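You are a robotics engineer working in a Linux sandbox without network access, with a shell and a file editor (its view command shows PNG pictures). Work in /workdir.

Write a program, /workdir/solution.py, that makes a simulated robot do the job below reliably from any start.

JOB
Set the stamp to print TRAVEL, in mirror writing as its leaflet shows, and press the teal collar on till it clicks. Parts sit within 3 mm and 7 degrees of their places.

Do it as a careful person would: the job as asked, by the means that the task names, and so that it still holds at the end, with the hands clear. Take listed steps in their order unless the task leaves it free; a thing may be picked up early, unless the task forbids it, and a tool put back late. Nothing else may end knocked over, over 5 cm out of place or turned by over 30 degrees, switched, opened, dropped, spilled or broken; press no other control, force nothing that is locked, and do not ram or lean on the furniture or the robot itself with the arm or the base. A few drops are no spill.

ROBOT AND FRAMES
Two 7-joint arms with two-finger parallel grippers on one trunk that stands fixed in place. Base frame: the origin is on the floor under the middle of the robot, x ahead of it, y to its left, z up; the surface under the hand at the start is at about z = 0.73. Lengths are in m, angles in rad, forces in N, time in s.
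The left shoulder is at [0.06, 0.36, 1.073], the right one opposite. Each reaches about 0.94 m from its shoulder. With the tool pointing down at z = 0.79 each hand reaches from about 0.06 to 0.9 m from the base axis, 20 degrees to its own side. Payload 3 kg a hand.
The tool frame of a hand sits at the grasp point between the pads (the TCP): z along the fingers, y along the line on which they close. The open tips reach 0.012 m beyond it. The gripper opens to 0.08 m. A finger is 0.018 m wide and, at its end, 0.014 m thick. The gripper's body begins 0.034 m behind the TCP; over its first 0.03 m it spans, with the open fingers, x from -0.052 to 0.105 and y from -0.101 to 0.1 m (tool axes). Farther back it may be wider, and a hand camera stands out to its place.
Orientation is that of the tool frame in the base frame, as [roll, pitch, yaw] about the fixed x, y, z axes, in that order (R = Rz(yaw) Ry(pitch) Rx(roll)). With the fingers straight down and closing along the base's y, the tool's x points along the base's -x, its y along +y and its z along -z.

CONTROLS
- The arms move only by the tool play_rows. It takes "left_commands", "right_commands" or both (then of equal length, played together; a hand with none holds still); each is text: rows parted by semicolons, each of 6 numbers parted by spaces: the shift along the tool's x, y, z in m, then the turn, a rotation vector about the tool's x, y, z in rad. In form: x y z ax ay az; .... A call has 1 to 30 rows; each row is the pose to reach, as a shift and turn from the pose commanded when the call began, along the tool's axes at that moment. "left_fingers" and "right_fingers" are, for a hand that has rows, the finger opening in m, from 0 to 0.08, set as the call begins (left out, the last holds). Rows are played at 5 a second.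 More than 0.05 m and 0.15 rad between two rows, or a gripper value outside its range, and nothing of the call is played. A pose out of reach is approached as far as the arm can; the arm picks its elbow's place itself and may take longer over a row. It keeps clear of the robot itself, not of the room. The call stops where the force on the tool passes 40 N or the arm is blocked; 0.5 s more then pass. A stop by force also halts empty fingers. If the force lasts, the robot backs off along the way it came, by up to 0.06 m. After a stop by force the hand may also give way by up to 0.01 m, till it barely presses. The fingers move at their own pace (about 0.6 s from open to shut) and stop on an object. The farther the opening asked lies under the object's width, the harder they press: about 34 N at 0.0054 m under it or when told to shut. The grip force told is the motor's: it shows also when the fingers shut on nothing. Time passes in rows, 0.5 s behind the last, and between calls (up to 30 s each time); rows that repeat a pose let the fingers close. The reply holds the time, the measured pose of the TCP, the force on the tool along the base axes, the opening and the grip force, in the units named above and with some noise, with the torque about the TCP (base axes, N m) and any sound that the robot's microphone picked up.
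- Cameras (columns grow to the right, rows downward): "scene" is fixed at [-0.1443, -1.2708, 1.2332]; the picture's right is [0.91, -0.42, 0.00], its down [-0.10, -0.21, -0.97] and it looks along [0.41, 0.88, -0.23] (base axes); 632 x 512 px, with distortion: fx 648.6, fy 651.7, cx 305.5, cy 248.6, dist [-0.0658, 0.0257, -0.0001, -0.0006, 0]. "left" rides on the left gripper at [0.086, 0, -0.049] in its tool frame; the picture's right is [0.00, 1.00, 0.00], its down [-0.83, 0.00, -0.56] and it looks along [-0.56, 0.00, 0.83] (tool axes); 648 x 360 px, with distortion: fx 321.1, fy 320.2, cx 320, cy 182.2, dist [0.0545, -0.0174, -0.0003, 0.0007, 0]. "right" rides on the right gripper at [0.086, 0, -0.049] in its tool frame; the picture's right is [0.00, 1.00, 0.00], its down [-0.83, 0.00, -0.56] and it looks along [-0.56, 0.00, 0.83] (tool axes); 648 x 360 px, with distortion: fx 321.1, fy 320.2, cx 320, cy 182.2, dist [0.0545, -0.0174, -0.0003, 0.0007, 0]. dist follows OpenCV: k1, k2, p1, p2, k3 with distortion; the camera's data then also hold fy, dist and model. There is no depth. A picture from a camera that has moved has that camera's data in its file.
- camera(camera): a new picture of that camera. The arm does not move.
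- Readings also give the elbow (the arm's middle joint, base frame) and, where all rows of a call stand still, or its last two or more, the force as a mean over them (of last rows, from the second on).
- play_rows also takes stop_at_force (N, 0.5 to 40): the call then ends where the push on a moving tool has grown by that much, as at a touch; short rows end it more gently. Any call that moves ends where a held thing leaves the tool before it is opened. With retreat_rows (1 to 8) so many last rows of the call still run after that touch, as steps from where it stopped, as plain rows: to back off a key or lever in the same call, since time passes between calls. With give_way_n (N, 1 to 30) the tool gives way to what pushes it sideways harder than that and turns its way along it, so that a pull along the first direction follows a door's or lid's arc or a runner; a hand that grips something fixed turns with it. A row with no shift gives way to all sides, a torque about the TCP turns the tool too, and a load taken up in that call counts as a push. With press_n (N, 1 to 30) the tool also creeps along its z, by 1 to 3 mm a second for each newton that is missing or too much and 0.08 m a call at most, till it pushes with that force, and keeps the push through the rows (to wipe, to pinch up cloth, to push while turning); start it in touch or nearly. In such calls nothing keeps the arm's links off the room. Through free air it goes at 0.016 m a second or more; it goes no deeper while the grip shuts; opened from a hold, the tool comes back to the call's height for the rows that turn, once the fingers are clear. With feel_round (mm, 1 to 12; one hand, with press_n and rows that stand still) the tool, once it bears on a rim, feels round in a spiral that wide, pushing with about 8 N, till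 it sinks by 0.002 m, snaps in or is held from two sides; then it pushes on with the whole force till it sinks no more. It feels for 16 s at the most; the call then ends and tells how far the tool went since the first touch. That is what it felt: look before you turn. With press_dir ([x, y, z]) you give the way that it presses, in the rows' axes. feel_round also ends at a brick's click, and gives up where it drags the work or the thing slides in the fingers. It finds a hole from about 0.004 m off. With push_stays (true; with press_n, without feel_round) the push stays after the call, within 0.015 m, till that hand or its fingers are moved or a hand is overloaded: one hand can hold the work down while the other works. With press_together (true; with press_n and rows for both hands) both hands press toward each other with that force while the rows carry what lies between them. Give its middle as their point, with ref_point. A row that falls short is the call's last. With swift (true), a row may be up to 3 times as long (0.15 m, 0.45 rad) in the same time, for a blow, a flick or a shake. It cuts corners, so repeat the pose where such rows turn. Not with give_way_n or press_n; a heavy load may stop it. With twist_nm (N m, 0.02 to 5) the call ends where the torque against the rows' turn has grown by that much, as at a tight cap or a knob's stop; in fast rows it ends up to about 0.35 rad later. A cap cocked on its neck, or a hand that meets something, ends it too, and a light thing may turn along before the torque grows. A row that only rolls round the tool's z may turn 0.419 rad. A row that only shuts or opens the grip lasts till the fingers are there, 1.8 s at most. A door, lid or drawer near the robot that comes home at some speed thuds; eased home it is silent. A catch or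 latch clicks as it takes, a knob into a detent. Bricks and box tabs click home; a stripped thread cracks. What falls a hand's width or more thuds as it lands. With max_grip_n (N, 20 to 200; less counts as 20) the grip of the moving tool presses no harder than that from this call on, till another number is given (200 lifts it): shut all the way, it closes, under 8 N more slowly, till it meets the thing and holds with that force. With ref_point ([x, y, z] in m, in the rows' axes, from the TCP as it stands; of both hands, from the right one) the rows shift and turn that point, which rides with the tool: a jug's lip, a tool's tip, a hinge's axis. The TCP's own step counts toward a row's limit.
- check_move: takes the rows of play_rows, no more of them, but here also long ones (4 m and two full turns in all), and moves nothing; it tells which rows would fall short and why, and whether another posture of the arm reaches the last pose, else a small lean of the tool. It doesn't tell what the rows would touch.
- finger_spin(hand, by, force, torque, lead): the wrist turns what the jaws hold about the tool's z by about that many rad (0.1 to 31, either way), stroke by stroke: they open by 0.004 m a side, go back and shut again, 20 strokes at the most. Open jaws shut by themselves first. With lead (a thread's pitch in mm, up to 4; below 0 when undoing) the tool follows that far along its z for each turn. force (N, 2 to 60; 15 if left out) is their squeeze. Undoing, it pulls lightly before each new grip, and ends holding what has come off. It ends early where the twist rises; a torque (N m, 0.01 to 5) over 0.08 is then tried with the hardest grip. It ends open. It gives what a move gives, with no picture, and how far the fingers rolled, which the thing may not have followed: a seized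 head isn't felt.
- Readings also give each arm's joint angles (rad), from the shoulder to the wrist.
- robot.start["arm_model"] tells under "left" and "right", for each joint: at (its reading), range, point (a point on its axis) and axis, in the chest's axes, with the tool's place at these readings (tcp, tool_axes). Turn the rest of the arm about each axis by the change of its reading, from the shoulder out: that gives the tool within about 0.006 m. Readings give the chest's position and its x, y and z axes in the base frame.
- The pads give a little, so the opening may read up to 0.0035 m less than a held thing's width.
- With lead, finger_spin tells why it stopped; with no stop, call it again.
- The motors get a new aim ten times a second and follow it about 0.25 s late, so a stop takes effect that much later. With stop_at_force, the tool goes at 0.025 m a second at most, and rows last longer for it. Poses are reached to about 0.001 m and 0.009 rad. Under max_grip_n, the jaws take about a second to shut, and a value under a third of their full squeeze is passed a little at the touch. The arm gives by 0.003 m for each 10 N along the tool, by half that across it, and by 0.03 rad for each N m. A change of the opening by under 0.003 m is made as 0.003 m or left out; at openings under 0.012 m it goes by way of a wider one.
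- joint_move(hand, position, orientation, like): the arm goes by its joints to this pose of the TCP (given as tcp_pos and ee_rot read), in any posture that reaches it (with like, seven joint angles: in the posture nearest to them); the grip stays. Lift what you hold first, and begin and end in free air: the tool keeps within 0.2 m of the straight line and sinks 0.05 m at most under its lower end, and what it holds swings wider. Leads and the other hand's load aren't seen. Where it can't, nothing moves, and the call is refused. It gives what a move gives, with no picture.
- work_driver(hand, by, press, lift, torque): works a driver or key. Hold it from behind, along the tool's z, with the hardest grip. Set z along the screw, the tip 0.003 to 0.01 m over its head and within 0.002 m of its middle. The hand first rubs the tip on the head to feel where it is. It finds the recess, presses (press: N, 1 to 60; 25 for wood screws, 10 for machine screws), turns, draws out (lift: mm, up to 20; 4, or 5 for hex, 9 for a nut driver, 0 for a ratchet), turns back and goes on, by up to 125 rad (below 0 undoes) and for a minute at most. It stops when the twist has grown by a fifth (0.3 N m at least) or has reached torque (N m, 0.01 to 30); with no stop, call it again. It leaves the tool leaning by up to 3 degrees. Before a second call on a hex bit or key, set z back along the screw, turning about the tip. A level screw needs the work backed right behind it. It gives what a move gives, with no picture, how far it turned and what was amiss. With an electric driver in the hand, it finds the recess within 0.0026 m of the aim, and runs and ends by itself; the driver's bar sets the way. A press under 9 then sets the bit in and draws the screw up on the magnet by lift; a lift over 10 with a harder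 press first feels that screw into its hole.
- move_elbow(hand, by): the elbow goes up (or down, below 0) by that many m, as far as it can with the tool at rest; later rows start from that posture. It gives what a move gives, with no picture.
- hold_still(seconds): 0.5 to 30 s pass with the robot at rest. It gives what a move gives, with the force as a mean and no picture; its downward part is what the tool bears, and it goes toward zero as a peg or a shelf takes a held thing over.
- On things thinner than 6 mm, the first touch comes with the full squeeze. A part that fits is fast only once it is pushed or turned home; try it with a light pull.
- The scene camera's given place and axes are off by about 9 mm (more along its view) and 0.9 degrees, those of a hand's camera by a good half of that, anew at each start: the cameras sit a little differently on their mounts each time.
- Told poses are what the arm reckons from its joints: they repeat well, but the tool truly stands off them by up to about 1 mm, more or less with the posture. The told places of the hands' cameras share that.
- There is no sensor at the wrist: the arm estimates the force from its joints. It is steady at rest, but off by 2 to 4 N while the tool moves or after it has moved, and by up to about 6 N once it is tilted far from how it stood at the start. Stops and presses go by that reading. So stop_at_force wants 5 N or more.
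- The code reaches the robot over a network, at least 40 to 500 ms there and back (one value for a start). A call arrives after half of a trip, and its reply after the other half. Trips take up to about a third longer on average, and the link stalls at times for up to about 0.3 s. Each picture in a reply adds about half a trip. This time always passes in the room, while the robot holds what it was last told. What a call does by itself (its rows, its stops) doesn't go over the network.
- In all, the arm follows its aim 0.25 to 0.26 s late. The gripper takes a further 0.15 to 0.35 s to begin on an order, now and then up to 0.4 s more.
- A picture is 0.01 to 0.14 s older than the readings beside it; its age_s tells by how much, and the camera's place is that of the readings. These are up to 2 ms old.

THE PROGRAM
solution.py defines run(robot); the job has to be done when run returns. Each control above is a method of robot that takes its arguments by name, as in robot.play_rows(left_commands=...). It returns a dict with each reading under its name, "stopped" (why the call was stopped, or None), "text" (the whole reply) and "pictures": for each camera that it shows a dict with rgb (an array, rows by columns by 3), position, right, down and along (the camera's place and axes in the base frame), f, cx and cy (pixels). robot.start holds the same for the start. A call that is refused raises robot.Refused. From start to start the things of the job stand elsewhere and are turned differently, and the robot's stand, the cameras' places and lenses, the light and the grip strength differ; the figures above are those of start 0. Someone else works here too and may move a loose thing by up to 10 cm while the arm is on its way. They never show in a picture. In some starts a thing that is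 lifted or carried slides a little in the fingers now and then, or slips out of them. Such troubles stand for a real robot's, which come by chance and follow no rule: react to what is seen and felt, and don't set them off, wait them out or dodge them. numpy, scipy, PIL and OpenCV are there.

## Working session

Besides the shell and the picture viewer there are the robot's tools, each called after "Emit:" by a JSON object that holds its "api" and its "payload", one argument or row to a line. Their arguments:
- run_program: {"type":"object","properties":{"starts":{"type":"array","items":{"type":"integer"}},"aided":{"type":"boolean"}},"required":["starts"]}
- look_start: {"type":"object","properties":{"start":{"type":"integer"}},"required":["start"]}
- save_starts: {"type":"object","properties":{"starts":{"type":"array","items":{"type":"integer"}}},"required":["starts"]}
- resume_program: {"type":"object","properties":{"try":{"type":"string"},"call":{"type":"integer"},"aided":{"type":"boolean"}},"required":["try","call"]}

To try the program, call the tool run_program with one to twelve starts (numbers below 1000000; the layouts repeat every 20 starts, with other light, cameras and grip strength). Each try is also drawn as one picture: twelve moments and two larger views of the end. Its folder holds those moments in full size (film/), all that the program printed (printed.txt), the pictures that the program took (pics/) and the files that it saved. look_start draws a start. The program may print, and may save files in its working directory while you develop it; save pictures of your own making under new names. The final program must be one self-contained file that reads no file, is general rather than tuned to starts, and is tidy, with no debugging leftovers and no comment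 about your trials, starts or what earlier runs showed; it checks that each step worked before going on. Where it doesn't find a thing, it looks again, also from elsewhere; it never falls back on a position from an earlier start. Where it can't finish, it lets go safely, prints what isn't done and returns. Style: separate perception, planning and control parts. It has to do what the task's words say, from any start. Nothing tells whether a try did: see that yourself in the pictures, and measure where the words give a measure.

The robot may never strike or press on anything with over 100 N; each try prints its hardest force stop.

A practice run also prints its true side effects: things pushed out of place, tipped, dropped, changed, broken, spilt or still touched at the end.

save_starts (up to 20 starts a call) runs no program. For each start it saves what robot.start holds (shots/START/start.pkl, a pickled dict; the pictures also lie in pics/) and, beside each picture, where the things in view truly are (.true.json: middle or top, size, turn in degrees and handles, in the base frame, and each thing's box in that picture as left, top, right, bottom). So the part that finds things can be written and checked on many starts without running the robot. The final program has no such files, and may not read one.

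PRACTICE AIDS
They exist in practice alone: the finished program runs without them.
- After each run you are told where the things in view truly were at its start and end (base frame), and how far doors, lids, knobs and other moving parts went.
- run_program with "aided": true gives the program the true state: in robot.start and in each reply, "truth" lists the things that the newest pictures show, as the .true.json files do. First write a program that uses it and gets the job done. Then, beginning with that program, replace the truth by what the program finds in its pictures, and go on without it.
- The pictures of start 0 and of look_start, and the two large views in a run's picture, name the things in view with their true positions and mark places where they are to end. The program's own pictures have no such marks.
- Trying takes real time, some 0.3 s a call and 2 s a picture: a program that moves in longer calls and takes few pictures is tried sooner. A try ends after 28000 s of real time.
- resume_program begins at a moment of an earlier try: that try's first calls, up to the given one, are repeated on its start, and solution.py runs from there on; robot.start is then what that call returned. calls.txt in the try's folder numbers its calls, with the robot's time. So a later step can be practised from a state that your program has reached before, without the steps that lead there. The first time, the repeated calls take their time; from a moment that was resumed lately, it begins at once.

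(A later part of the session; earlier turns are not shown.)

```bash
cd /workdir && cat src/d_find.py src/e_scene.py
```

```text
# ======================================================================
# Perception: finding the things
# ======================================================================

def level_grid(centre, half, cell, height):
    """A square grid of points on a level plane: rows along y, columns along x."""
    steps = np.arange(-half, half + 1) * cell
    x, y = np.meshgrid(centre[0] + steps, centre[1] + steps)
    return np.stack([x, y, np.full_like(x, height)], axis=-1)


def patches(mask, least):
    """The pixels (column, row) of each connected patch of a mask."""
    count, labels, stats, _ = cv2.connectedComponentsWithStats(mask.astype(np.uint8))
    return [np.argwhere(labels == label)[:, ::-1].astype(float)
            for label in range(1, count) if stats[label, cv2.CC_STAT_AREA] >= least]


def within_work_area(points):
    return (points[..., 0] > 0.15) & (points[..., 0] < 0.95) & (np.abs(points[..., 1]) < 0.62)


class Leaflet:
    """The leaning card. Its frame lies in the middle of its lower edge, with x pointing behind it."""

    def __init__(self, x, y, yaw):
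        self.pose = upright(x, y, TABLE_Z, yaw)

    @staticmethod
    def printed(places):
        """Places on the card's face (mm) in its frame."""
        right, up = np.asarray(places, float).T * MM
        return np.c_[up * math.sin(LEAFLET_LEAN), -right, up * math.cos(LEAFLET_LEAN)]

    def clearance(self, points):
        """How far points keep from the card and its stand; below zero they are inside."""
        x, y, z = np.moveaxis(carry(inverse(self.pose), points), -1, 0)
        before = z * math.sin(LEAFLET_LEAN) - x * math.cos(LEAFLET_LEAN)
        beside = np.abs(y) - LEAFLET_SIZE[0] * MM / 2
        above = z - LEAFLET_SIZE[1] * MM * math.cos(LEAFLET_LEAN)
        gaps = np.stack([before, beside, above])
        return np.linalg.norm(np.maximum(gaps, 0), axis=0) + np.minimum(gaps.max(0), 0)

    def hides(self, origin, points):
        along = np.linspace(0.5, 1, 6).reshape((-1,) + (1,) * points.ndim)
        return (self.clearance(origin + along * (points - origin)) < 3 * MM).any(0)


def find_leaflet(views):
    """The leaflet whose teal drawings best explain the pictures, or None."""
    probes, signs, middles = [], [], []
    for corners in LEAFLET_DRAWINGS:
        points, directions = along_outline(corners, 0, 8.0)
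        inward = np.c_[directions[:, 1], -directions[:, 0]]
        probes += [points[:, :2] + 3 * inward, points[:, :2] - 5 * inward]
        signs += [np.ones(len(points)), -np.ones(len(points))]
        middles.append(np.mean(corners, axis=0))
    probes, signs = Leaflet.printed(np.concatenate(probes)), np.concatenate(signs)
    masks = [cv2.GaussianBlur((view.tealness > 0.25).astype(np.float32), (0, 0), 1.5) for view in views]

    def misfit(place):
        points, total = carry(upright(place[0], place[1], TABLE_Z, place[2]), probes), 0.0
        for view, mask in zip(views, masks):
            pixels = view.project(points)
            shown = view.within(pixels)
            total += np.sum(((sample(mask, pixels[None])[0] - 0.5) * signs)[shown])
        return -total

    guesses = []
    for view, mask in zip(views, masks):
        for pixels, middle in itertools.product(patches(mask > 0.5, 250), Leaflet.printed(middles)):
            point = view.on_level((pixels.min(0) + pixels.max(0)) / 2, TABLE_Z + middle[2])[0]
            for yaw in np.arange(-36, 37, 12) * DEG:
                guesses.append((*(point - carry(turn((0, 0, yaw)), middle))[:2], yaw))
    results = [minimize(misfit, guess, method="Nelder-Mead",
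                        options={"initial_simplex": np.vstack([guess, guess + np.diag([0.01, 0.01, 0.08])]),
                                 "xatol": 5e-4, "fatol": 0.5})
               for guess in np.array(sorted(guesses, key=misfit)[:6])]
    best = min(results, key=lambda result: result.fun, default=None)
    return Leaflet(*best.x) if best is not None and best.fun < -40 else None


LETTER_CELL, LETTER_HALF = 0.6, 22
LETTER_YAWS = np.arange(72) * 5 * DEG
LETTER_LEVEL = (BODY_HEIGHT + BLOCK_HEIGHT) / 2 * MM


def letter_templates():
    """Each letter at each yaw, drawn about its centroid; and those centroids in the blocks' frames."""
    grid = level_grid((0, 0), LETTER_HALF, LETTER_CELL, 0)
    templates, centroids = [], {}
    for letter, shape in BLOCKS.items():
        centroid = np.r_[np.argwhere(shape.glyph).mean(0)[::-1] * GLYPH_CELL - GLYPH_SPAN, 0]
        centroids[letter] = centroid * MM
        smooth = cv2.GaussianBlur(shape.glyph.astype(np.float32), (0, 0), 2.5)
        for yaw in LETTER_YAWS:
            cells = (carry(upright(*centroid, -yaw), grid)[..., :2] + GLYPH_SPAN) / GLYPH_CELL
            templates.append(sample(smooth, cells))
    return np.concatenate(templates), centroids


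TEMPLATES, CENTROIDS = letter_templates()


class Spot:
    """A patch of red in a view that may be the letter of a block standing on `floor`."""

    def __init__(self, view, pixels, floor):
        self.view, self.floor = view, floor
        self.pixel = view.project(view.on_level(pixels, floor + LETTER_LEVEL).mean(0))

    @property
    def point(self):
        return self.view.on_level(self.pixel, self.floor + LETTER_LEVEL)[0]

    @property
    def footprint(self):
        """What a step to the right and one down by a pixel cover on the letter (mm)."""
        points = self.view.on_level(self.pixel + np.array([(0, 0), (1, 0), (0, 1)]), self.floor + LETTER_LEVEL)
        return (points[1:, :2] - points[0, :2]) / MM

    @property
    def sharpness(self):
        """Pixels to a square millimetre of the letter."""
        return 1 / abs(np.linalg.det(self.footprint))

    @property
    def ring(self):
        return self.point + np.c_[circle(0, 10.5 * MM), np.zeros(24)]

    def in_sight(self, view, leaflet, screens):
        return view.shows(self.ring, screens).all() and not (leaflet and leaflet.hides(view.origin, self.point))

    def scores(self):
        """How well each letter (rows) fits at each yaw (columns), from -1 to 1."""
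        grid = level_grid(self.point, LETTER_HALF + 8, LETTER_CELL * MM, self.floor + LETTER_LEVEL)
        colours = sample(self.view.colours, self.view.project(grid))
        red = (colours @ np.float32([1, -2, 1])) / (colours.sum(2) + 30) ** 0.3
        red = np.maximum(red / np.percentile(red, 99), -0.1).astype(np.float32)
        cells = level_grid((0, 0), LETTER_HALF + 8, 1, 0)[..., :2]
        ink = np.maximum(red - 0.25, 1e-9) * (np.linalg.norm(cells, axis=-1) < LETTER_HALF)
        centre = np.average(cells.reshape(-1, 2), axis=0, weights=ink.ravel()) + LETTER_HALF + 8
        seen = np.array([sample(red, level_grid(centre + shift, LETTER_HALF, 1, 0)[..., :2]).ravel()
                         for shift in itertools.product((-0.8, 0, 0.8), repeat=2)])
        steps = level_grid((0, 0), 6, LETTER_CELL, 0)[..., :2] @ np.linalg.inv(self.footprint)
        blur = np.exp(-0.5 * np.sum(steps ** 2, axis=-1) / 1.1 ** 2)
        drawn = cv2.filter2D(TEMPLATES, -1, blur).reshape(-1, seen.shape[1])
        scores = unit(drawn - drawn.mean(1, keepdims=True)) @ unit(seen - seen.mean(1, keepdims=True)).T
        return scores.max(1).reshape(len(BLOCKS), len(LETTER_YAWS))


def find_spots(view, leaflet, screens=(), floor=TABLE_Z):
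    """The letters that a view shows whole, other than those of the bodies in `screens`."""
    spots = []
    for pixels in patches(view.redness > 0.22, 12):
        columns, rows = pixels.astype(int).T
        points = view.on_level(pixels, floor + LETTER_LEVEL)
        width = np.ptp(points[:, :2], axis=0) / MM
        if view.redness[rows, columns].max() < 0.33 or not 9 < width.max() < 28:
            continue
        spot = Spot(view, pixels, floor)
        if (within_work_area(spot.point) and 40 < len(pixels) / spot.sharpness < 320
                and spot.in_sight(view, leaflet, screens)
                and np.percentile(sample(view.woodiness, view.project(spot.ring)[None]), 80) > 0.3
                and spot.scores.max() > 0.88):
            spots.append(spot)
    return spots


def group_spots(spots, reach):
    """Spots gathered by the block that they show, the sharpest first."""
    groups = []
    for spot in sorted(spots, key=lambda spot: -spot.sharpness):
        near = [group for group in groups if np.linalg.norm(group[0].point - spot.point) < reach]
        if near:
            near[0].append(spot)
        else:
            groups.append([spot])
    return groups


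def align_eyes(spots):
    """Correct the eyes so that the spots of each block fall together."""
    groups = [group for group in group_spots(spots, 0.028) if len(group) > 1]
    eyes = list(dict.fromkeys(spot.view.eye for spot in spots))

    def misses(values):
        for eye, twist in zip(eyes, values.reshape(-1, 6)):
            eye.correction = from_twist(twist * MOUNT_PLAY)
        found = [values * 0.5]
        for group in groups:
            points = np.array([spot.point for spot in group])
            middle = np.average(points, axis=0, weights=[spot.sharpness for spot in group])
            found += [spot.view.project(middle) - spot.pixel for spot in group]
        return np.concatenate(found)

    if groups:
        misses(least_squares(misses, np.zeros(6 * len(eyes)), loss="soft_l1", f_scale=0.7, diff_step=1e-4).x)


class Sighting:
    """One block standing on the table, as the spots of several views show it."""

    def __init__(self, spots):
        self.spots = spots
        self.scores = np.average([spot.scores for spot in spots], axis=0,
                                 weights=[spot.sharpness ** 2 for spot in spots])
        self.letter = list(BLOCKS)[self.scores.max(1).argmax()]
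        self.certain = spots[0].sharpness > 2 and self.lead(self.letter) > 0.01

    def lead(self, letter):
        """By how much that letter fits better than any other."""
        best, index = self.scores.max(1), list(BLOCKS).index(letter)
        return best[index] - np.delete(best, index).max()

    def block(self, letter):
        """The block, supposing that it bears that letter."""
        spot, yaw = self.spots[0], LETTER_YAWS[self.scores[list(BLOCKS).index(letter)].argmax()]
        return Body(letter, BLOCKS[letter], upright(*spot.point[:2], spot.floor, yaw) @ pose(-CENTROIDS[letter]))


FRAME_CELL = 1.5 * MM


def frame_candidates(view, kind, leaflet):
    """Likely poses of the holder or the collar in a view, as (score, pose), by the edges of its top."""
    outer, inner = (HOLDER_SIZE, POCKET_SIZE) if kind is HOLDER else (COLLAR_SIZE, WINDOW_SIZE)
    height = TABLE_Z + outer[2] * MM
    half = int(min(0.3, 1.3 * (view.origin[2] - height) + 0.03) / FRAME_CELL)
    grid = level_grid(view.on_level(view.centre, height)[0], half, FRAME_CELL, height)
    pixels = view.project(grid)
    usable = view.shows(grid) & within_work_area(grid)
    if leaflet:
        usable &= ~leaflet.hides(view.origin, grid)
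    teal = (sample(view.tealness, pixels) > 0.25).astype(np.float32)
    near_teal = cv2.dilate(teal, np.ones((5, 5), np.uint8)) > 0
    usable &= near_teal if kind is COLLAR else ~near_teal
    if usable.sum() < 300:
        return []
    shade = cv2.GaussianBlur(sample(np.log(view.colours[..., 0] + 15), pixels), (0, 0), 0.6)
    slope_y, slope_x = (part * usable for part in np.gradient(shade))
    sizes = np.array([outer[:2], inner[:2]]) * MM / FRAME_CELL / 2
    best, best_yaw = np.zeros(shade.shape, np.float32), np.zeros(shade.shape)
    for yaw in np.arange(0, 180, 3) * DEG:
        axes = turn((0, 0, yaw))[:2, :2].T
        slopes = [np.abs(slope_x * x + slope_y * y).astype(np.float32) for x, y in axes]
        score = 1.0
        for across, along in ((0, 1), (1, 0)):
            edges = cv2.dilate(np.clip((slopes[across] - 2 * slopes[along]) / 0.03, 0, 1), np.ones((2, 2), np.uint8))
            stencil = np.zeros((103, 103), np.float32)
            for size, side in itertools.product(sizes, (-1, 1)):
                ends = [51.5 + side * size[across] * axes[across] + end * size[along] * axes[along] for end in (-1, 1)]
                cv2.line(stencil, *(tuple(np.round(end).astype(int).tolist()) for end in ends), 1.0)
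            score = score * np.maximum(cv2.filter2D(edges, -1, stencil / stencil.sum(), borderType=cv2.BORDER_CONSTANT), 0)
        best_yaw[score > best] = yaw
        best = np.maximum(best, score)
    peaks = np.argwhere((best == cv2.dilate(best, np.ones((7, 7), np.uint8))) & (best > 0.06))
    found = [(float(best[row, column]), upright(*grid[row, column, :2], TABLE_Z, best_yaw[row, column]))
             for row, column in peaks]
    return sorted(found, key=lambda candidate: -candidate[0])[:3]


# ======================================================================
# Perception: what is known of the table
# ======================================================================

class Scene:
    """The things of the job as last seen. `seated` names the parts that are in the holder."""

    def __init__(self):
        self.leaflet = self.holder = self.collar = None
        self.spots, self.sightings, self.seated = [], [], []
        self.table = None

    def seated_parts(self, holder=None):
        holder = holder or self.holder
        return [Body(name, BLOCKS.get(name, COLLAR), holder.pose @ SEATS[name], NEARLY_KNOWN) for name in self.seated]

    def things(self, without=None):
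        """All known bodies but the one that stands where `without` does."""
        bodies = [sighting.block(sighting.letter) for sighting in self.sightings]
        bodies += [body for body in (self.holder, self.collar) if body]
        if without is not None:
            bodies = [body for body in bodies if apart(body.pose, without.pose) > 12 * MM]
        return bodies + (self.seated_parts() if self.holder in bodies else [])

    def loose(self, name):
        """The likeliest place of a part that is not in the holder, or None."""
        if name == "collar":
            return self.collar
        possible = [sighting for sighting in self.sightings if sighting.letter == name or not sighting.certain]
        best = max(possible, key=lambda sighting: sighting.lead(name), default=None)
        return best.block(name) if best and best.lead(name) > -0.05 else None

    def _keep(self, spots):
        self.spots = spots
        self.sightings = [Sighting(group[:3]) for group in group_spots(spots, 10 * MM)]

    def forget(self, body):
        if body.name in BLOCKS:
            self._keep([spot for spot in self.spots if np.linalg.norm(spot.point - body.middle) > 22 * MM])
        elif body.name == "collar":
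            self.collar = None

    def take_survey(self, views, align):
        """Start afresh from views of the whole table; with `align`, they also correct the eyes."""
        self.leaflet = find_leaflet(views)
        if align:
            align_eyes([spot for view in views for spot in find_spots(view, self.leaflet)])
            self.leaflet = find_leaflet(views)
        self.holder = self._find_frame("holder", HOLDER, views) or self.holder
        self.collar = None if "collar" in self.seated else self._find_frame("collar", COLLAR, views)
        screens = self.seated_parts()
        self._keep([spot for view in views for spot in find_spots(view, self.leaflet, screens)])
        places = [body.pose[:2, 3] for body in self.things() if body.name not in BLOCKS or self.trusts(body)]
        if align and len(places) > 2:
            self.table = cv2.convexHull(np.float32(places))

    def trusts(self, block):
        return any(len(sighting.spots) > 1 and sighting.scores.max() > 0.95 for sighting in self.sightings
                   if np.linalg.norm(sighting.spots[0].point - block.middle) < 22 * MM)

    def note(self, view, held=None):
        """Take in the blocks that a view shows, and drop those that it shows to be gone."""
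        screens = self.seated_parts() + ([held] if held else [])
        fresh = find_spots(view, self.leaflet, screens)

        def stale(spot):
            seen_again = any(np.linalg.norm(spot.point - other.point) < 4 * MM for other in fresh)
            return (not seen_again and np.linalg.norm(spot.point - view.origin) < 0.3
                    and spot.in_sight(view, self.leaflet, screens))

        self._keep([spot for spot in self.spots if not stale(spot)] + fresh)

    def measure(self, body, view, held=None):
        """The body where a close view shows it, if that is where it was thought to be; otherwise None."""
        found = body.moved(levelled(body.pose, TABLE_Z), ON_TABLE if body.name in BLOCKS else NEARLY_KNOWN)
        others = self.things(without=body) + ([held] if held else [])
        parts = self.seated_parts(body) if body.name == "holder" else []
        agreement = sum(fit([found, *parts], [view], others), Agreement())
        if agreement.merit < 0.38 or agreement.count < 80 or apart(found.pose, body.pose) > 5 * MM:
            return None
        found.pose = levelled(found.pose, found.pose[2, 3])
        if body.name not in BLOCKS:
            setattr(self, body.name, found)
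        return found

    def search(self, name, views, held=None):
        """Find the holder or the collar anew in some views."""
        found = self._find_frame(name, HOLDER if name == "holder" else COLLAR, views, held)
        if found:
            setattr(self, name, found)
        return found

    def _find_frame(self, name, shape, views, held=None):
        candidates = []
        for _, place in sorted((candidate for view in views for candidate in frame_candidates(view, shape, self.leaflet)),
                               key=lambda candidate: -candidate[0]):
            if all(apart(place, other) > 4 * MM or abs(wrap(yaw_of(place) - yaw_of(other), math.pi)) > 0.07
                   for other in candidates):
                candidates.append(place)
        best, best_merit = None, 0.38
        for place, flip in itertools.product(candidates[:6], (0, math.pi) if shape is HOLDER and self.seated else (0,)):
            body = Body(name, shape, place @ turn((0, 0, flip)))
            shown = [view.shows(body.outline).mean() / np.linalg.norm(view.origin - body.middle) for view in views]
            nearest = [views[index] for index in np.argsort(shown)[::-1][:3]]
            agreement, = fit([body], nearest, [held] if held else [])
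            if shape is HOLDER and self.seated:
                agreement = sum(fit([body, *self.seated_parts(body)], nearest, [held] if held else []), Agreement())
            if agreement.merit > best_merit and agreement.count > 200:
                best, best_merit = body.moved(levelled(body.pose, TABLE_Z)), agreement.merit
        return best

    def check_seated(self, views, holder=None, held=None):
        """How well the views bear out each part that should be in the holder."""
        holder = holder or self.holder
        return fit(self.seated_parts(holder), views, [holder] + ([held] if held else []), reaches=(1.5, 0.8, 0.6))


IN_HAND = np.array([1.5 * MM, 0.2 * MM, 1.5 * MM, 0.005, 0.08, 0.005])


def measure_held(held, view, others):
    """The held body where a view shows it, or None if it isn't seen near the expected pose."""
    found = held.moved(held.pose, IN_HAND)
    agreement, = fit([found], [view], others, reaches=(4, 3, 1.5, 0.8, 0.6))
    return found if agreement.share > 0.6 else None
```

```bash
cd /workdir && cat src/f_plan.py src/g_arm.py
```

```text
# ======================================================================
# Planning
# ======================================================================

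DOWN = np.diag([-1.0, 1.0, -1.0, 1.0])
TRAVEL_Z = TABLE_Z + 0.075
HOVER = 0.07
LEAFLET_MARGIN, THING_MARGIN = 7 * MM, 2 * MM
FINGER_WIDTH, FINGERTIP = 18.0, 12 * MM


def tool_pose(x, y, z, heading, lean=0.0):
    """The tool pointing down, with its camera looking toward `heading`; a lean above zero lowers the camera."""
    return upright(x, y, z, heading) @ DOWN @ turn((0, -lean, 0))


def heading_of(tool):
    return math.atan2(-tool[0, 1], tool[1, 1])


@functools.lru_cache(maxsize=64)
def hand_shape(opening):
    """The hand with its camera and wrist, in the tool's frame."""
    gap = opening / MM / 2
    boxes = [(-24, 24, -101, 101, -104, -32), (-53, -24, -16, 16, -77, -40), (24, 108, -13, 13, -92, -44),
             (-44, 44, -90, 90, -150, -104)]
    for side in (-1, 1):
        boxes += [(-9, 9, *sorted((side * gap, side * (gap + 15))), -5, 12),
                  (-11, 11, *sorted((side * (gap + 4), side * (gap + 27))), -32, -5)]
    return Shape(FINGER, boxes, spacing=8.0)


class Reach:
    """Where one arm can hold its tool."""

    NEAR, EASY, FAR, TWIST = 0.3, 0.38, 0.76, 2.68

    def __init__(self, side):
        self.side = side
        self.shoulder = np.array([0.06, 0.36 * side])

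    def _easy_heading(self, tool):
        x, y = tool[:2, 3] - self.shoulder
        return math.atan2(y, x) - self.side * math.pi / 4

    def heading(self, tool):
        """The tool's heading, counted so that the wrist never passes its stop between two of them."""
        return self._easy_heading(tool) + wrap(heading_of(tool) - self._easy_heading(tool))

    def strain(self, tool):
        """Near 0 at ease, over 1 beyond the arm's limits."""
        radius = np.linalg.norm(tool[:2, 3] - self.shoulder)
        twist = abs(self.heading(tool) - self._easy_heading(tool))
        return max(radius / self.FAR, self.NEAR / radius, twist / self.TWIST) ** 4

    def posture(self, tool):
        """The joint angles that put the tool there with the elbow straight up."""
        upper, fore, crook = 0.327, 0.393, 0.255
        x, y = tool[:2, 3] - self.shoulder
        bearing, out, up = math.atan2(y, x), math.hypot(x, y) - 0.088, tool[2, 3] + 0.207 - 1.073
        span = math.hypot(out, up)
        shoulder = math.atan2(out, up) - math.acos((upper ** 2 + span ** 2 - fore ** 2) / (2 * upper * span)) - crook
        elbow = math.pi + 0.467 - math.acos((upper ** 2 + fore ** 2 - span ** 2) / (2 * upper * fore))
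        return [-self.side * bearing, shoulder, 0.0, elbow, 0.0, math.pi - shoulder - elbow,
                self.side * (self.heading(tool) - bearing)]

    def sweep(self, start, goal, step=0.04):
        """Poses along the way, starting and ending slowly. It is straight, but for keeping off the shoulder."""
        ends = (start, goal)
        headings = [self.heading(tool) for tool in ends]
        tilts = [to_twist(inverse(tool_pose(0, 0, 0, heading)) @ tool)[3:] for heading, tool in zip(headings, ends)]
        angle = abs(headings[1] - headings[0]) + np.linalg.norm(tilts[1] - tilts[0])
        count = int(math.ceil(math.pi / 2 * max(np.linalg.norm(goal[:3, 3] - start[:3, 3]) / step, angle / 0.14)))
        least = min(self.EASY, *(np.linalg.norm(tool[:2, 3] - self.shoulder) for tool in ends))
        poses = []
        for share in (1 - np.cos(np.linspace(0, math.pi, count + 1)[1:])) / 2:
            place, heading, tilt = (first + share * (last - first) for first, last in
                                    ([tool[:3, 3] for tool in ends], headings, tilts))
            outward = place[:2] - self.shoulder
            place[:2] += unit(outward) * max(0.0, least - np.linalg.norm(outward))
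            poses.append(tool_pose(*place, heading) @ turn(tilt))
        return poses


class Grasp:
    """The tool's pose in a body's frame, the opening to come with, and the width that the fingers should find."""

    def __init__(self, tool, opening, widths, cost=0.0):
        self.tool, self.opening, self.widths, self.cost = tool, opening, widths, cost


BLOCK_GRIP_Z, COLLAR_GRIP_Z = 24 * MM, 13.5 * MM


def setting_grasps(name):
    """Grasps with which a part can go into the holder. On a block the fingers keep clear of its neighbour."""
    if name == "collar":
        return [Grasp(tool_pose(0, 0, COLLAR_GRIP_Z, heading), 0.06, (0.041, 0.048)) for heading in (0, math.pi)]
    shift = (max(0.0, FINGER_WIDTH - BLOCK_WIDTH[name]) / 2 + 0.8) * MM
    return [Grasp(tool_pose(-shift, 0, BLOCK_GRIP_Z, heading), 0.034, (0.019, 0.0235)) for heading in (0, math.pi)]


def shifting_grasps(name):
    """Grasps with which a thing can be moved to a better place, the likelier to hold first."""
    if name in BLOCKS:
        grasps = [Grasp(tool_pose(0, 0, BLOCK_GRIP_Z, degrees * DEG, lean * DEG), 0.036, (0.012, 0.03),
                        abs(wrap(degrees, 90)) / 15 + lean / 5)
                  for degrees in range(0, 360, 15) for lean in (0, 12, 24)]
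    else:
        outer, inner, bottom = (HOLDER_SIZE, POCKET_SIZE, POCKET_FLOOR) if name == "holder" else (COLLAR_SIZE, WINDOW_SIZE, 0)
        height, end = bottom * MM + COLLAR_GRIP_Z, (outer[0] + inner[0]) * MM / 4
        grasps = [Grasp(tool_pose(0, 0, height, heading), 0.062, (0.041, 0.05)) for heading in (0, math.pi)]
        grasps += [Grasp(tool_pose(x, 0, height, heading), 0.028, (0.013, 0.02), 1.0)
                   for x in (-end, end) for heading in (-math.pi / 2, math.pi / 2)]
    return sorted(grasps, key=lambda grasp: grasp.cost)


class Planner:
    """Chooses arms, grasps, places and ways. An arm is known here by its Reach."""

    def __init__(self, scene, reaches):
        self.scene, self.reaches = scene, reaches

    def leaflet_room(self, tool, opening, load=None):
        """How far the hand, and points that ride with it, keep from the leaflet."""
        points = hand_shape(opening).points if load is None else np.concatenate([hand_shape(opening).points, load])
        return float(self.scene.leaflet.clearance(carry(tool, points)).min()) if self.scene.leaflet else 1.0

    def can_be(self, reach, tool, opening, things=()):
        if reach.strain(tool) > 1 or self.leaflet_room(tool, opening) < LEAFLET_MARGIN:
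            return False
        hand = Body("hand", hand_shape(opening), tool)
        return all(hand.distance(thing.outline) > THING_MARGIN for thing in things if apart(thing.pose, tool) < 0.2)

    def can_grasp(self, reach, body, grasp, things):
        tool = body.pose @ grasp.tool
        return self.can_be(reach, tool, grasp.opening, things) and self.can_be(reach, raised(tool, HOVER), grasp.opening)

    def route(self, reach, start, goal, opening, load=None):
        """Poses that lead up, across and down, round the leaflet if need be; None if there is no way."""
        height = max(start[2, 3], goal[2, 3], TRAVEL_Z)
        ends = [raised(tool, height - tool[2, 3]) for tool in (start, goal)]
        needed = min(LEAFLET_MARGIN, *(self.leaflet_room(tool, opening, load) - MM for tool in ends))
        for backoff in (None, 0.03, 0.06, 0.09, 0.12):
            detour = [] if backoff is None else [self._before_leaflet(tool, backoff) for tool in ends]
            corners = [start, ends[0], *detour, ends[1], goal]
            legs = [reach.sweep(first, second) for first, second in zip(corners, corners[1:])]
            if all(self.leaflet_room(tool, opening, load) >= needed for leg in legs[1:-1] for tool in leg):
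                return [tool for leg in legs for tool in leg]
        return None

    def _before_leaflet(self, tool, distance):
        card = self.scene.leaflet.pose
        excess = max(0.0, carry(inverse(card), tool[:3, 3])[0] + distance)
        return pose(-excess * card[:3, 0]) @ tool

    def can_seat(self, reach, name, grasp, holder):
        tool = holder.pose @ SEATS[name] @ grasp.tool
        return self.can_be(reach, tool, grasp.opening) and self.staging(reach, name, grasp, holder) is not None

    def staging(self, reach, name, grasp, holder):
        """Where the tool pauses with a part, so that its camera sees the part and the holder's near end."""
        over = tool_pose(*holder.pose[:2, 3], TRAVEL_Z, heading_of(holder.pose @ grasp.tool))
        options = [over @ pose((0.015, side, 0)) for side in ((-0.065, 0.065) if name == "collar" else (0,))]
        options = [tool for tool in options if self.can_be(reach, tool, grasp.opening)]
        return min(options, key=reach.strain, default=None)

    def workable(self, holder):
        """Whether every part still missing can be put into the holder where it stands."""
        return all(any(self.can_seat(reach, name, grasp, holder) for reach in self.reaches for grasp in setting_grasps(name))
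                   for name in SEATS if name not in self.scene.seated)

    def setting(self, part, favourite, things=None):
        """The arm and the grasp that take a part straight into the holder, or None."""
        things = self.scene.things(without=part) if things is None else things
        holder, options = self.scene.holder, []
        for reach, grasp in itertools.product(self.reaches, setting_grasps(part.name)):
            if self.can_grasp(reach, part, grasp, things) and self.can_seat(reach, part.name, grasp, holder):
                cost = 0.5 * reach.strain(part.pose @ grasp.tool) + reach.strain(holder.pose @ SEATS[part.name] @ grasp.tool)
                options.append((cost + 0.5 * (reach is not favourite), reach, grasp))
        return min(options, key=lambda option: option[0])[1:] if options else None

    def shifting(self, body, favourite):
        """The arm, the grasp and the new pose that bring a thing to where it can be worked with, or None."""
        things = self.scene.things(without=body)
        options = [(reach, grasp) for grasp in shifting_grasps(body.name)
                   for reach in sorted(self.reaches, key=lambda reach: reach is not favourite)
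                   if self.can_grasp(reach, body, grasp, things)]
        for reach, grasp in options[:6]:
            place = self.better_place(reach, body, grasp, things)
            if place is not None:
                return reach, grasp, place
        return None

    def better_place(self, reach, body, grasp, things, sliding=None):
        """A free pose nearby from which the job can go on. Blocks are carried there, the others slid."""
        sliding = body.name not in BLOCKS if sliding is None else sliding
        for place in self._free_places(body, things):
            there = body.moved(place)
            if (self.can_grasp(reach, there, grasp, things) and self._serves(there, reach, things)
                    and not (sliding and self._blocked(reach, body, grasp, place, things))):
                return place
        return None

    def _free_places(self, body, things):
        """Poses on the table that keep clear of other things, the nearest first."""
        outlines = np.concatenate([thing.outline for thing in things])
        block = body.name in BLOCKS
        spots = [spot for spot in level_grid(body.pose[:2, 3], 24, 0.015, TABLE_Z).reshape(-1, 3)
                 if cv2.pointPolygonTest(self.scene.table, (float(spot[0]), float(spot[1])), True) > 5 * MM]
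        options = []
        for spot in spots:
            room = np.linalg.norm(outlines[:, :2] - spot[:2], axis=1).min()
            if room > 0.036:
                cost = np.linalg.norm(spot[:2] - body.pose[:2, 3]) + block * 5 * max(0.0, 0.06 - room)
                options += [(cost + abs(angle) * (0.0003 if block else 0.001), spot, angle)
                            for angle in ((0, -45, 45, -90, 90, 180) if block else (0, -20, 20, -45, 45))]
        for _, spot, angle in sorted(options, key=lambda option: option[0]):
            there = body.moved(upright(*spot, yaw_of(body.pose) + angle * DEG))
            if there.distance(outlines) > 8 * MM:
                yield there.pose

    def _serves(self, body, reach, things):
        """Whether the job can go on with a thing at that pose, and also if it ends up a little off."""
        near = [body.moved(pose((0.012, 0, 0)) @ body.pose @ turn((0, 0, angle))) for angle in (-0.12, 0.12)]
        if body.name == "holder":
            return all(self.workable(other) for other in near)
        return all(self.setting(other, reach, things) for other in near)

    def _blocked(self, reach, body, grasp, place, things):
        outlines = np.concatenate([thing.outline for thing in things])
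        for tool in reach.sweep(body.pose @ grasp.tool, place @ grasp.tool, 0.015):
            passing = body.moved(tool @ inverse(grasp.tool))
            if (not self.can_be(reach, tool, grasp.opening, things) or passing.distance(outlines) < 4 * MM
                    or self.scene.leaflet.clearance(passing.outline).min() < 0):
                return True
        return False

    def views_round(self, reach, body, heights, back):
        """Poses that look at a body from as many of its four sides as the arm can."""
        poses = []
        for quarter, height in zip(range(4), itertools.cycle(heights)):
            options = [tool_pose(*body.pose[:2, 3], TABLE_Z + height + rise, yaw_of(body.pose) + quarter * math.pi / 2 + swing)
                       @ pose((back, 0, 0)) for rise in (0, 0.04, 0.08) for swing in (0, -0.5, 0.5)]
            poses += [tool for tool in options if self.can_be(reach, tool, 0.08)][:1]
        return sorted(poses, key=reach.heading)


# ======================================================================
# Control: one arm
# ======================================================================

class Setback(Exception):
    """A step did not work out; the job looks again and takes it up anew."""


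class Arm:
    """Moves one arm. `aim` is the commanded pose, `pose` the measured one, `held` a body in the tool's frame."""

    def __init__(self, robot, hand):
        self.robot, self.hand = robot, hand
        self.reach, self.eye = Reach(1 if hand == "left" else -1), Eye()
        self.calibrated, self.clicked, self.held, self.grasp = False, False, None, None
        self._note(robot.start)
        self.aim = self.pose

    def _note(self, reply):
        rotation = Rotation.from_euler("xyz", reply[self.hand + "_ee_rot"]).as_matrix()
        self.pose = pose(reply[self.hand + "_tcp_pos"], rotation)
        self.opening = float(reply[self.hand + "_grip_width"])
        self.force = np.array(reply[self.hand + "_ft_force"], float)
        self.swung = abs(reply[self.hand + "_joint angles"][2]) > 0.9
        self.clicked |= re.search(r"heard.*(click|snap)", reply.get("text", "")) is not None

    @property
    def carried(self):
        """The held body in the base frame, or None."""
        return self.held and self.held.moved(self.pose @ self.held.pose)

    @property
    def still_holds(self):
        return self.held is not None and self.opening > self.grasp.widths[0] - 2 * MM

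    def play(self, poses, fingers=None, **options):
        """Go through poses; False if the robot stopped on the way."""
        for first in range(0, len(poses), 30):
            rows = poses[first:first + 30]
            text = ";".join(" ".join("%.5f" % value for value in to_twist(inverse(self.aim) @ row)) for row in rows)
            order = {self.hand + "_commands": text, **options}
            if fingers is not None:
                order[self.hand + "_fingers"] = fingers
            reply = self.robot.play_rows(**order)
            self._note(reply)
            self.aim = self.pose if reply["stopped"] else rows[-1]
            if reply["stopped"]:
                return False
        return True

    def follow(self, poses, fingers=None):
        """Go through poses in free air."""
        arrived = self.play(poses or [self.aim], fingers)
        if self.held and not self.still_holds:
            raise Setback("the %s slipped out of the fingers" % self.held.name)
        if not arrived or np.linalg.norm(self.pose[:3, 3] - self.aim[:3, 3]) > 0.01:
            raise Setback("the %s arm did not get where it was sent" % self.hand)

    def move(self, target, step=0.04):
        self.follow(self.reach.sweep(self.aim, target, step))

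    def feel(self, shift, step, force=7.0):
        """Shift the tool in even steps; False if it met something that pushed back with that force."""
        count = max(1, int(math.ceil(np.linalg.norm(shift) / step)))
        return self.play([pose(np.multiply(shift, row / count)) @ self.aim for row in range(1, count + 1)],
                         stop_at_force=force)

    def lower_to(self, height, step, force=7.0):
        return self.feel((0, 0, height - self.pose[2, 3]), step, force)

    def settle(self, target, distance=0.3 * MM, angle=0.005):
        """Nudge the aim till the joints, which stick a little, have put the tool at the target."""
        for attempt in range(12):
            error = to_twist(inverse(self.pose) @ target)
            slack = 1 + attempt / 12
            if np.linalg.norm(error[:2]) < distance * slack and abs(error[5]) < angle * slack and abs(error[2]) < 0.8 * MM:
                return
            limit = np.array([2 * MM] * 3 + [0.02] * 3)
            self.play([self.aim @ from_twist(np.clip(0.6 * error, -limit, limit))])

    def shut(self, body, grasp):
        """Close on a body; False if the fingers don't find its width."""
        self.play([self.aim], fingers=0.0)
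        if not grasp.widths[0] < self.opening < grasp.widths[1]:
            return False
        nominal = inverse(grasp.tool)
        along = carry(inverse(self.pose), body.pose[:3, 3]) - nominal[:3, 3]
        self.held, self.grasp = body.moved(pose((along[0], 0, along[2])) @ nominal), grasp
        return True

    def release(self, opening):
        self.held = None
        self.play([self.aim], fingers=opening)

    def rise(self, height=TRAVEL_Z):
        if self.aim[2, 3] < height:
            self.move(raised(self.aim, height - self.aim[2, 3]), 0.025)

    def swing_to(self, target):
        """Go by the joints, well above the table. This brings the elbow, which wanders otherwise, back up."""
        reply = self.robot.joint_move(hand=self.hand, position=target[:3, 3].tolist(), like=self.reach.posture(target),
                                      orientation=Rotation.from_matrix(target[:3, :3]).as_euler("xyz").tolist())
        self._note(reply)
        self.aim = self.pose if reply["stopped"] else target
        if reply["stopped"]:
            raise Setback("the %s arm did not get where it was sent" % self.hand)

    def look(self):
        picture = self.robot.camera(camera=self.hand)["pictures"][self.hand]
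        return View(picture, self.eye, self.pose, round(self.opening, 3))
```

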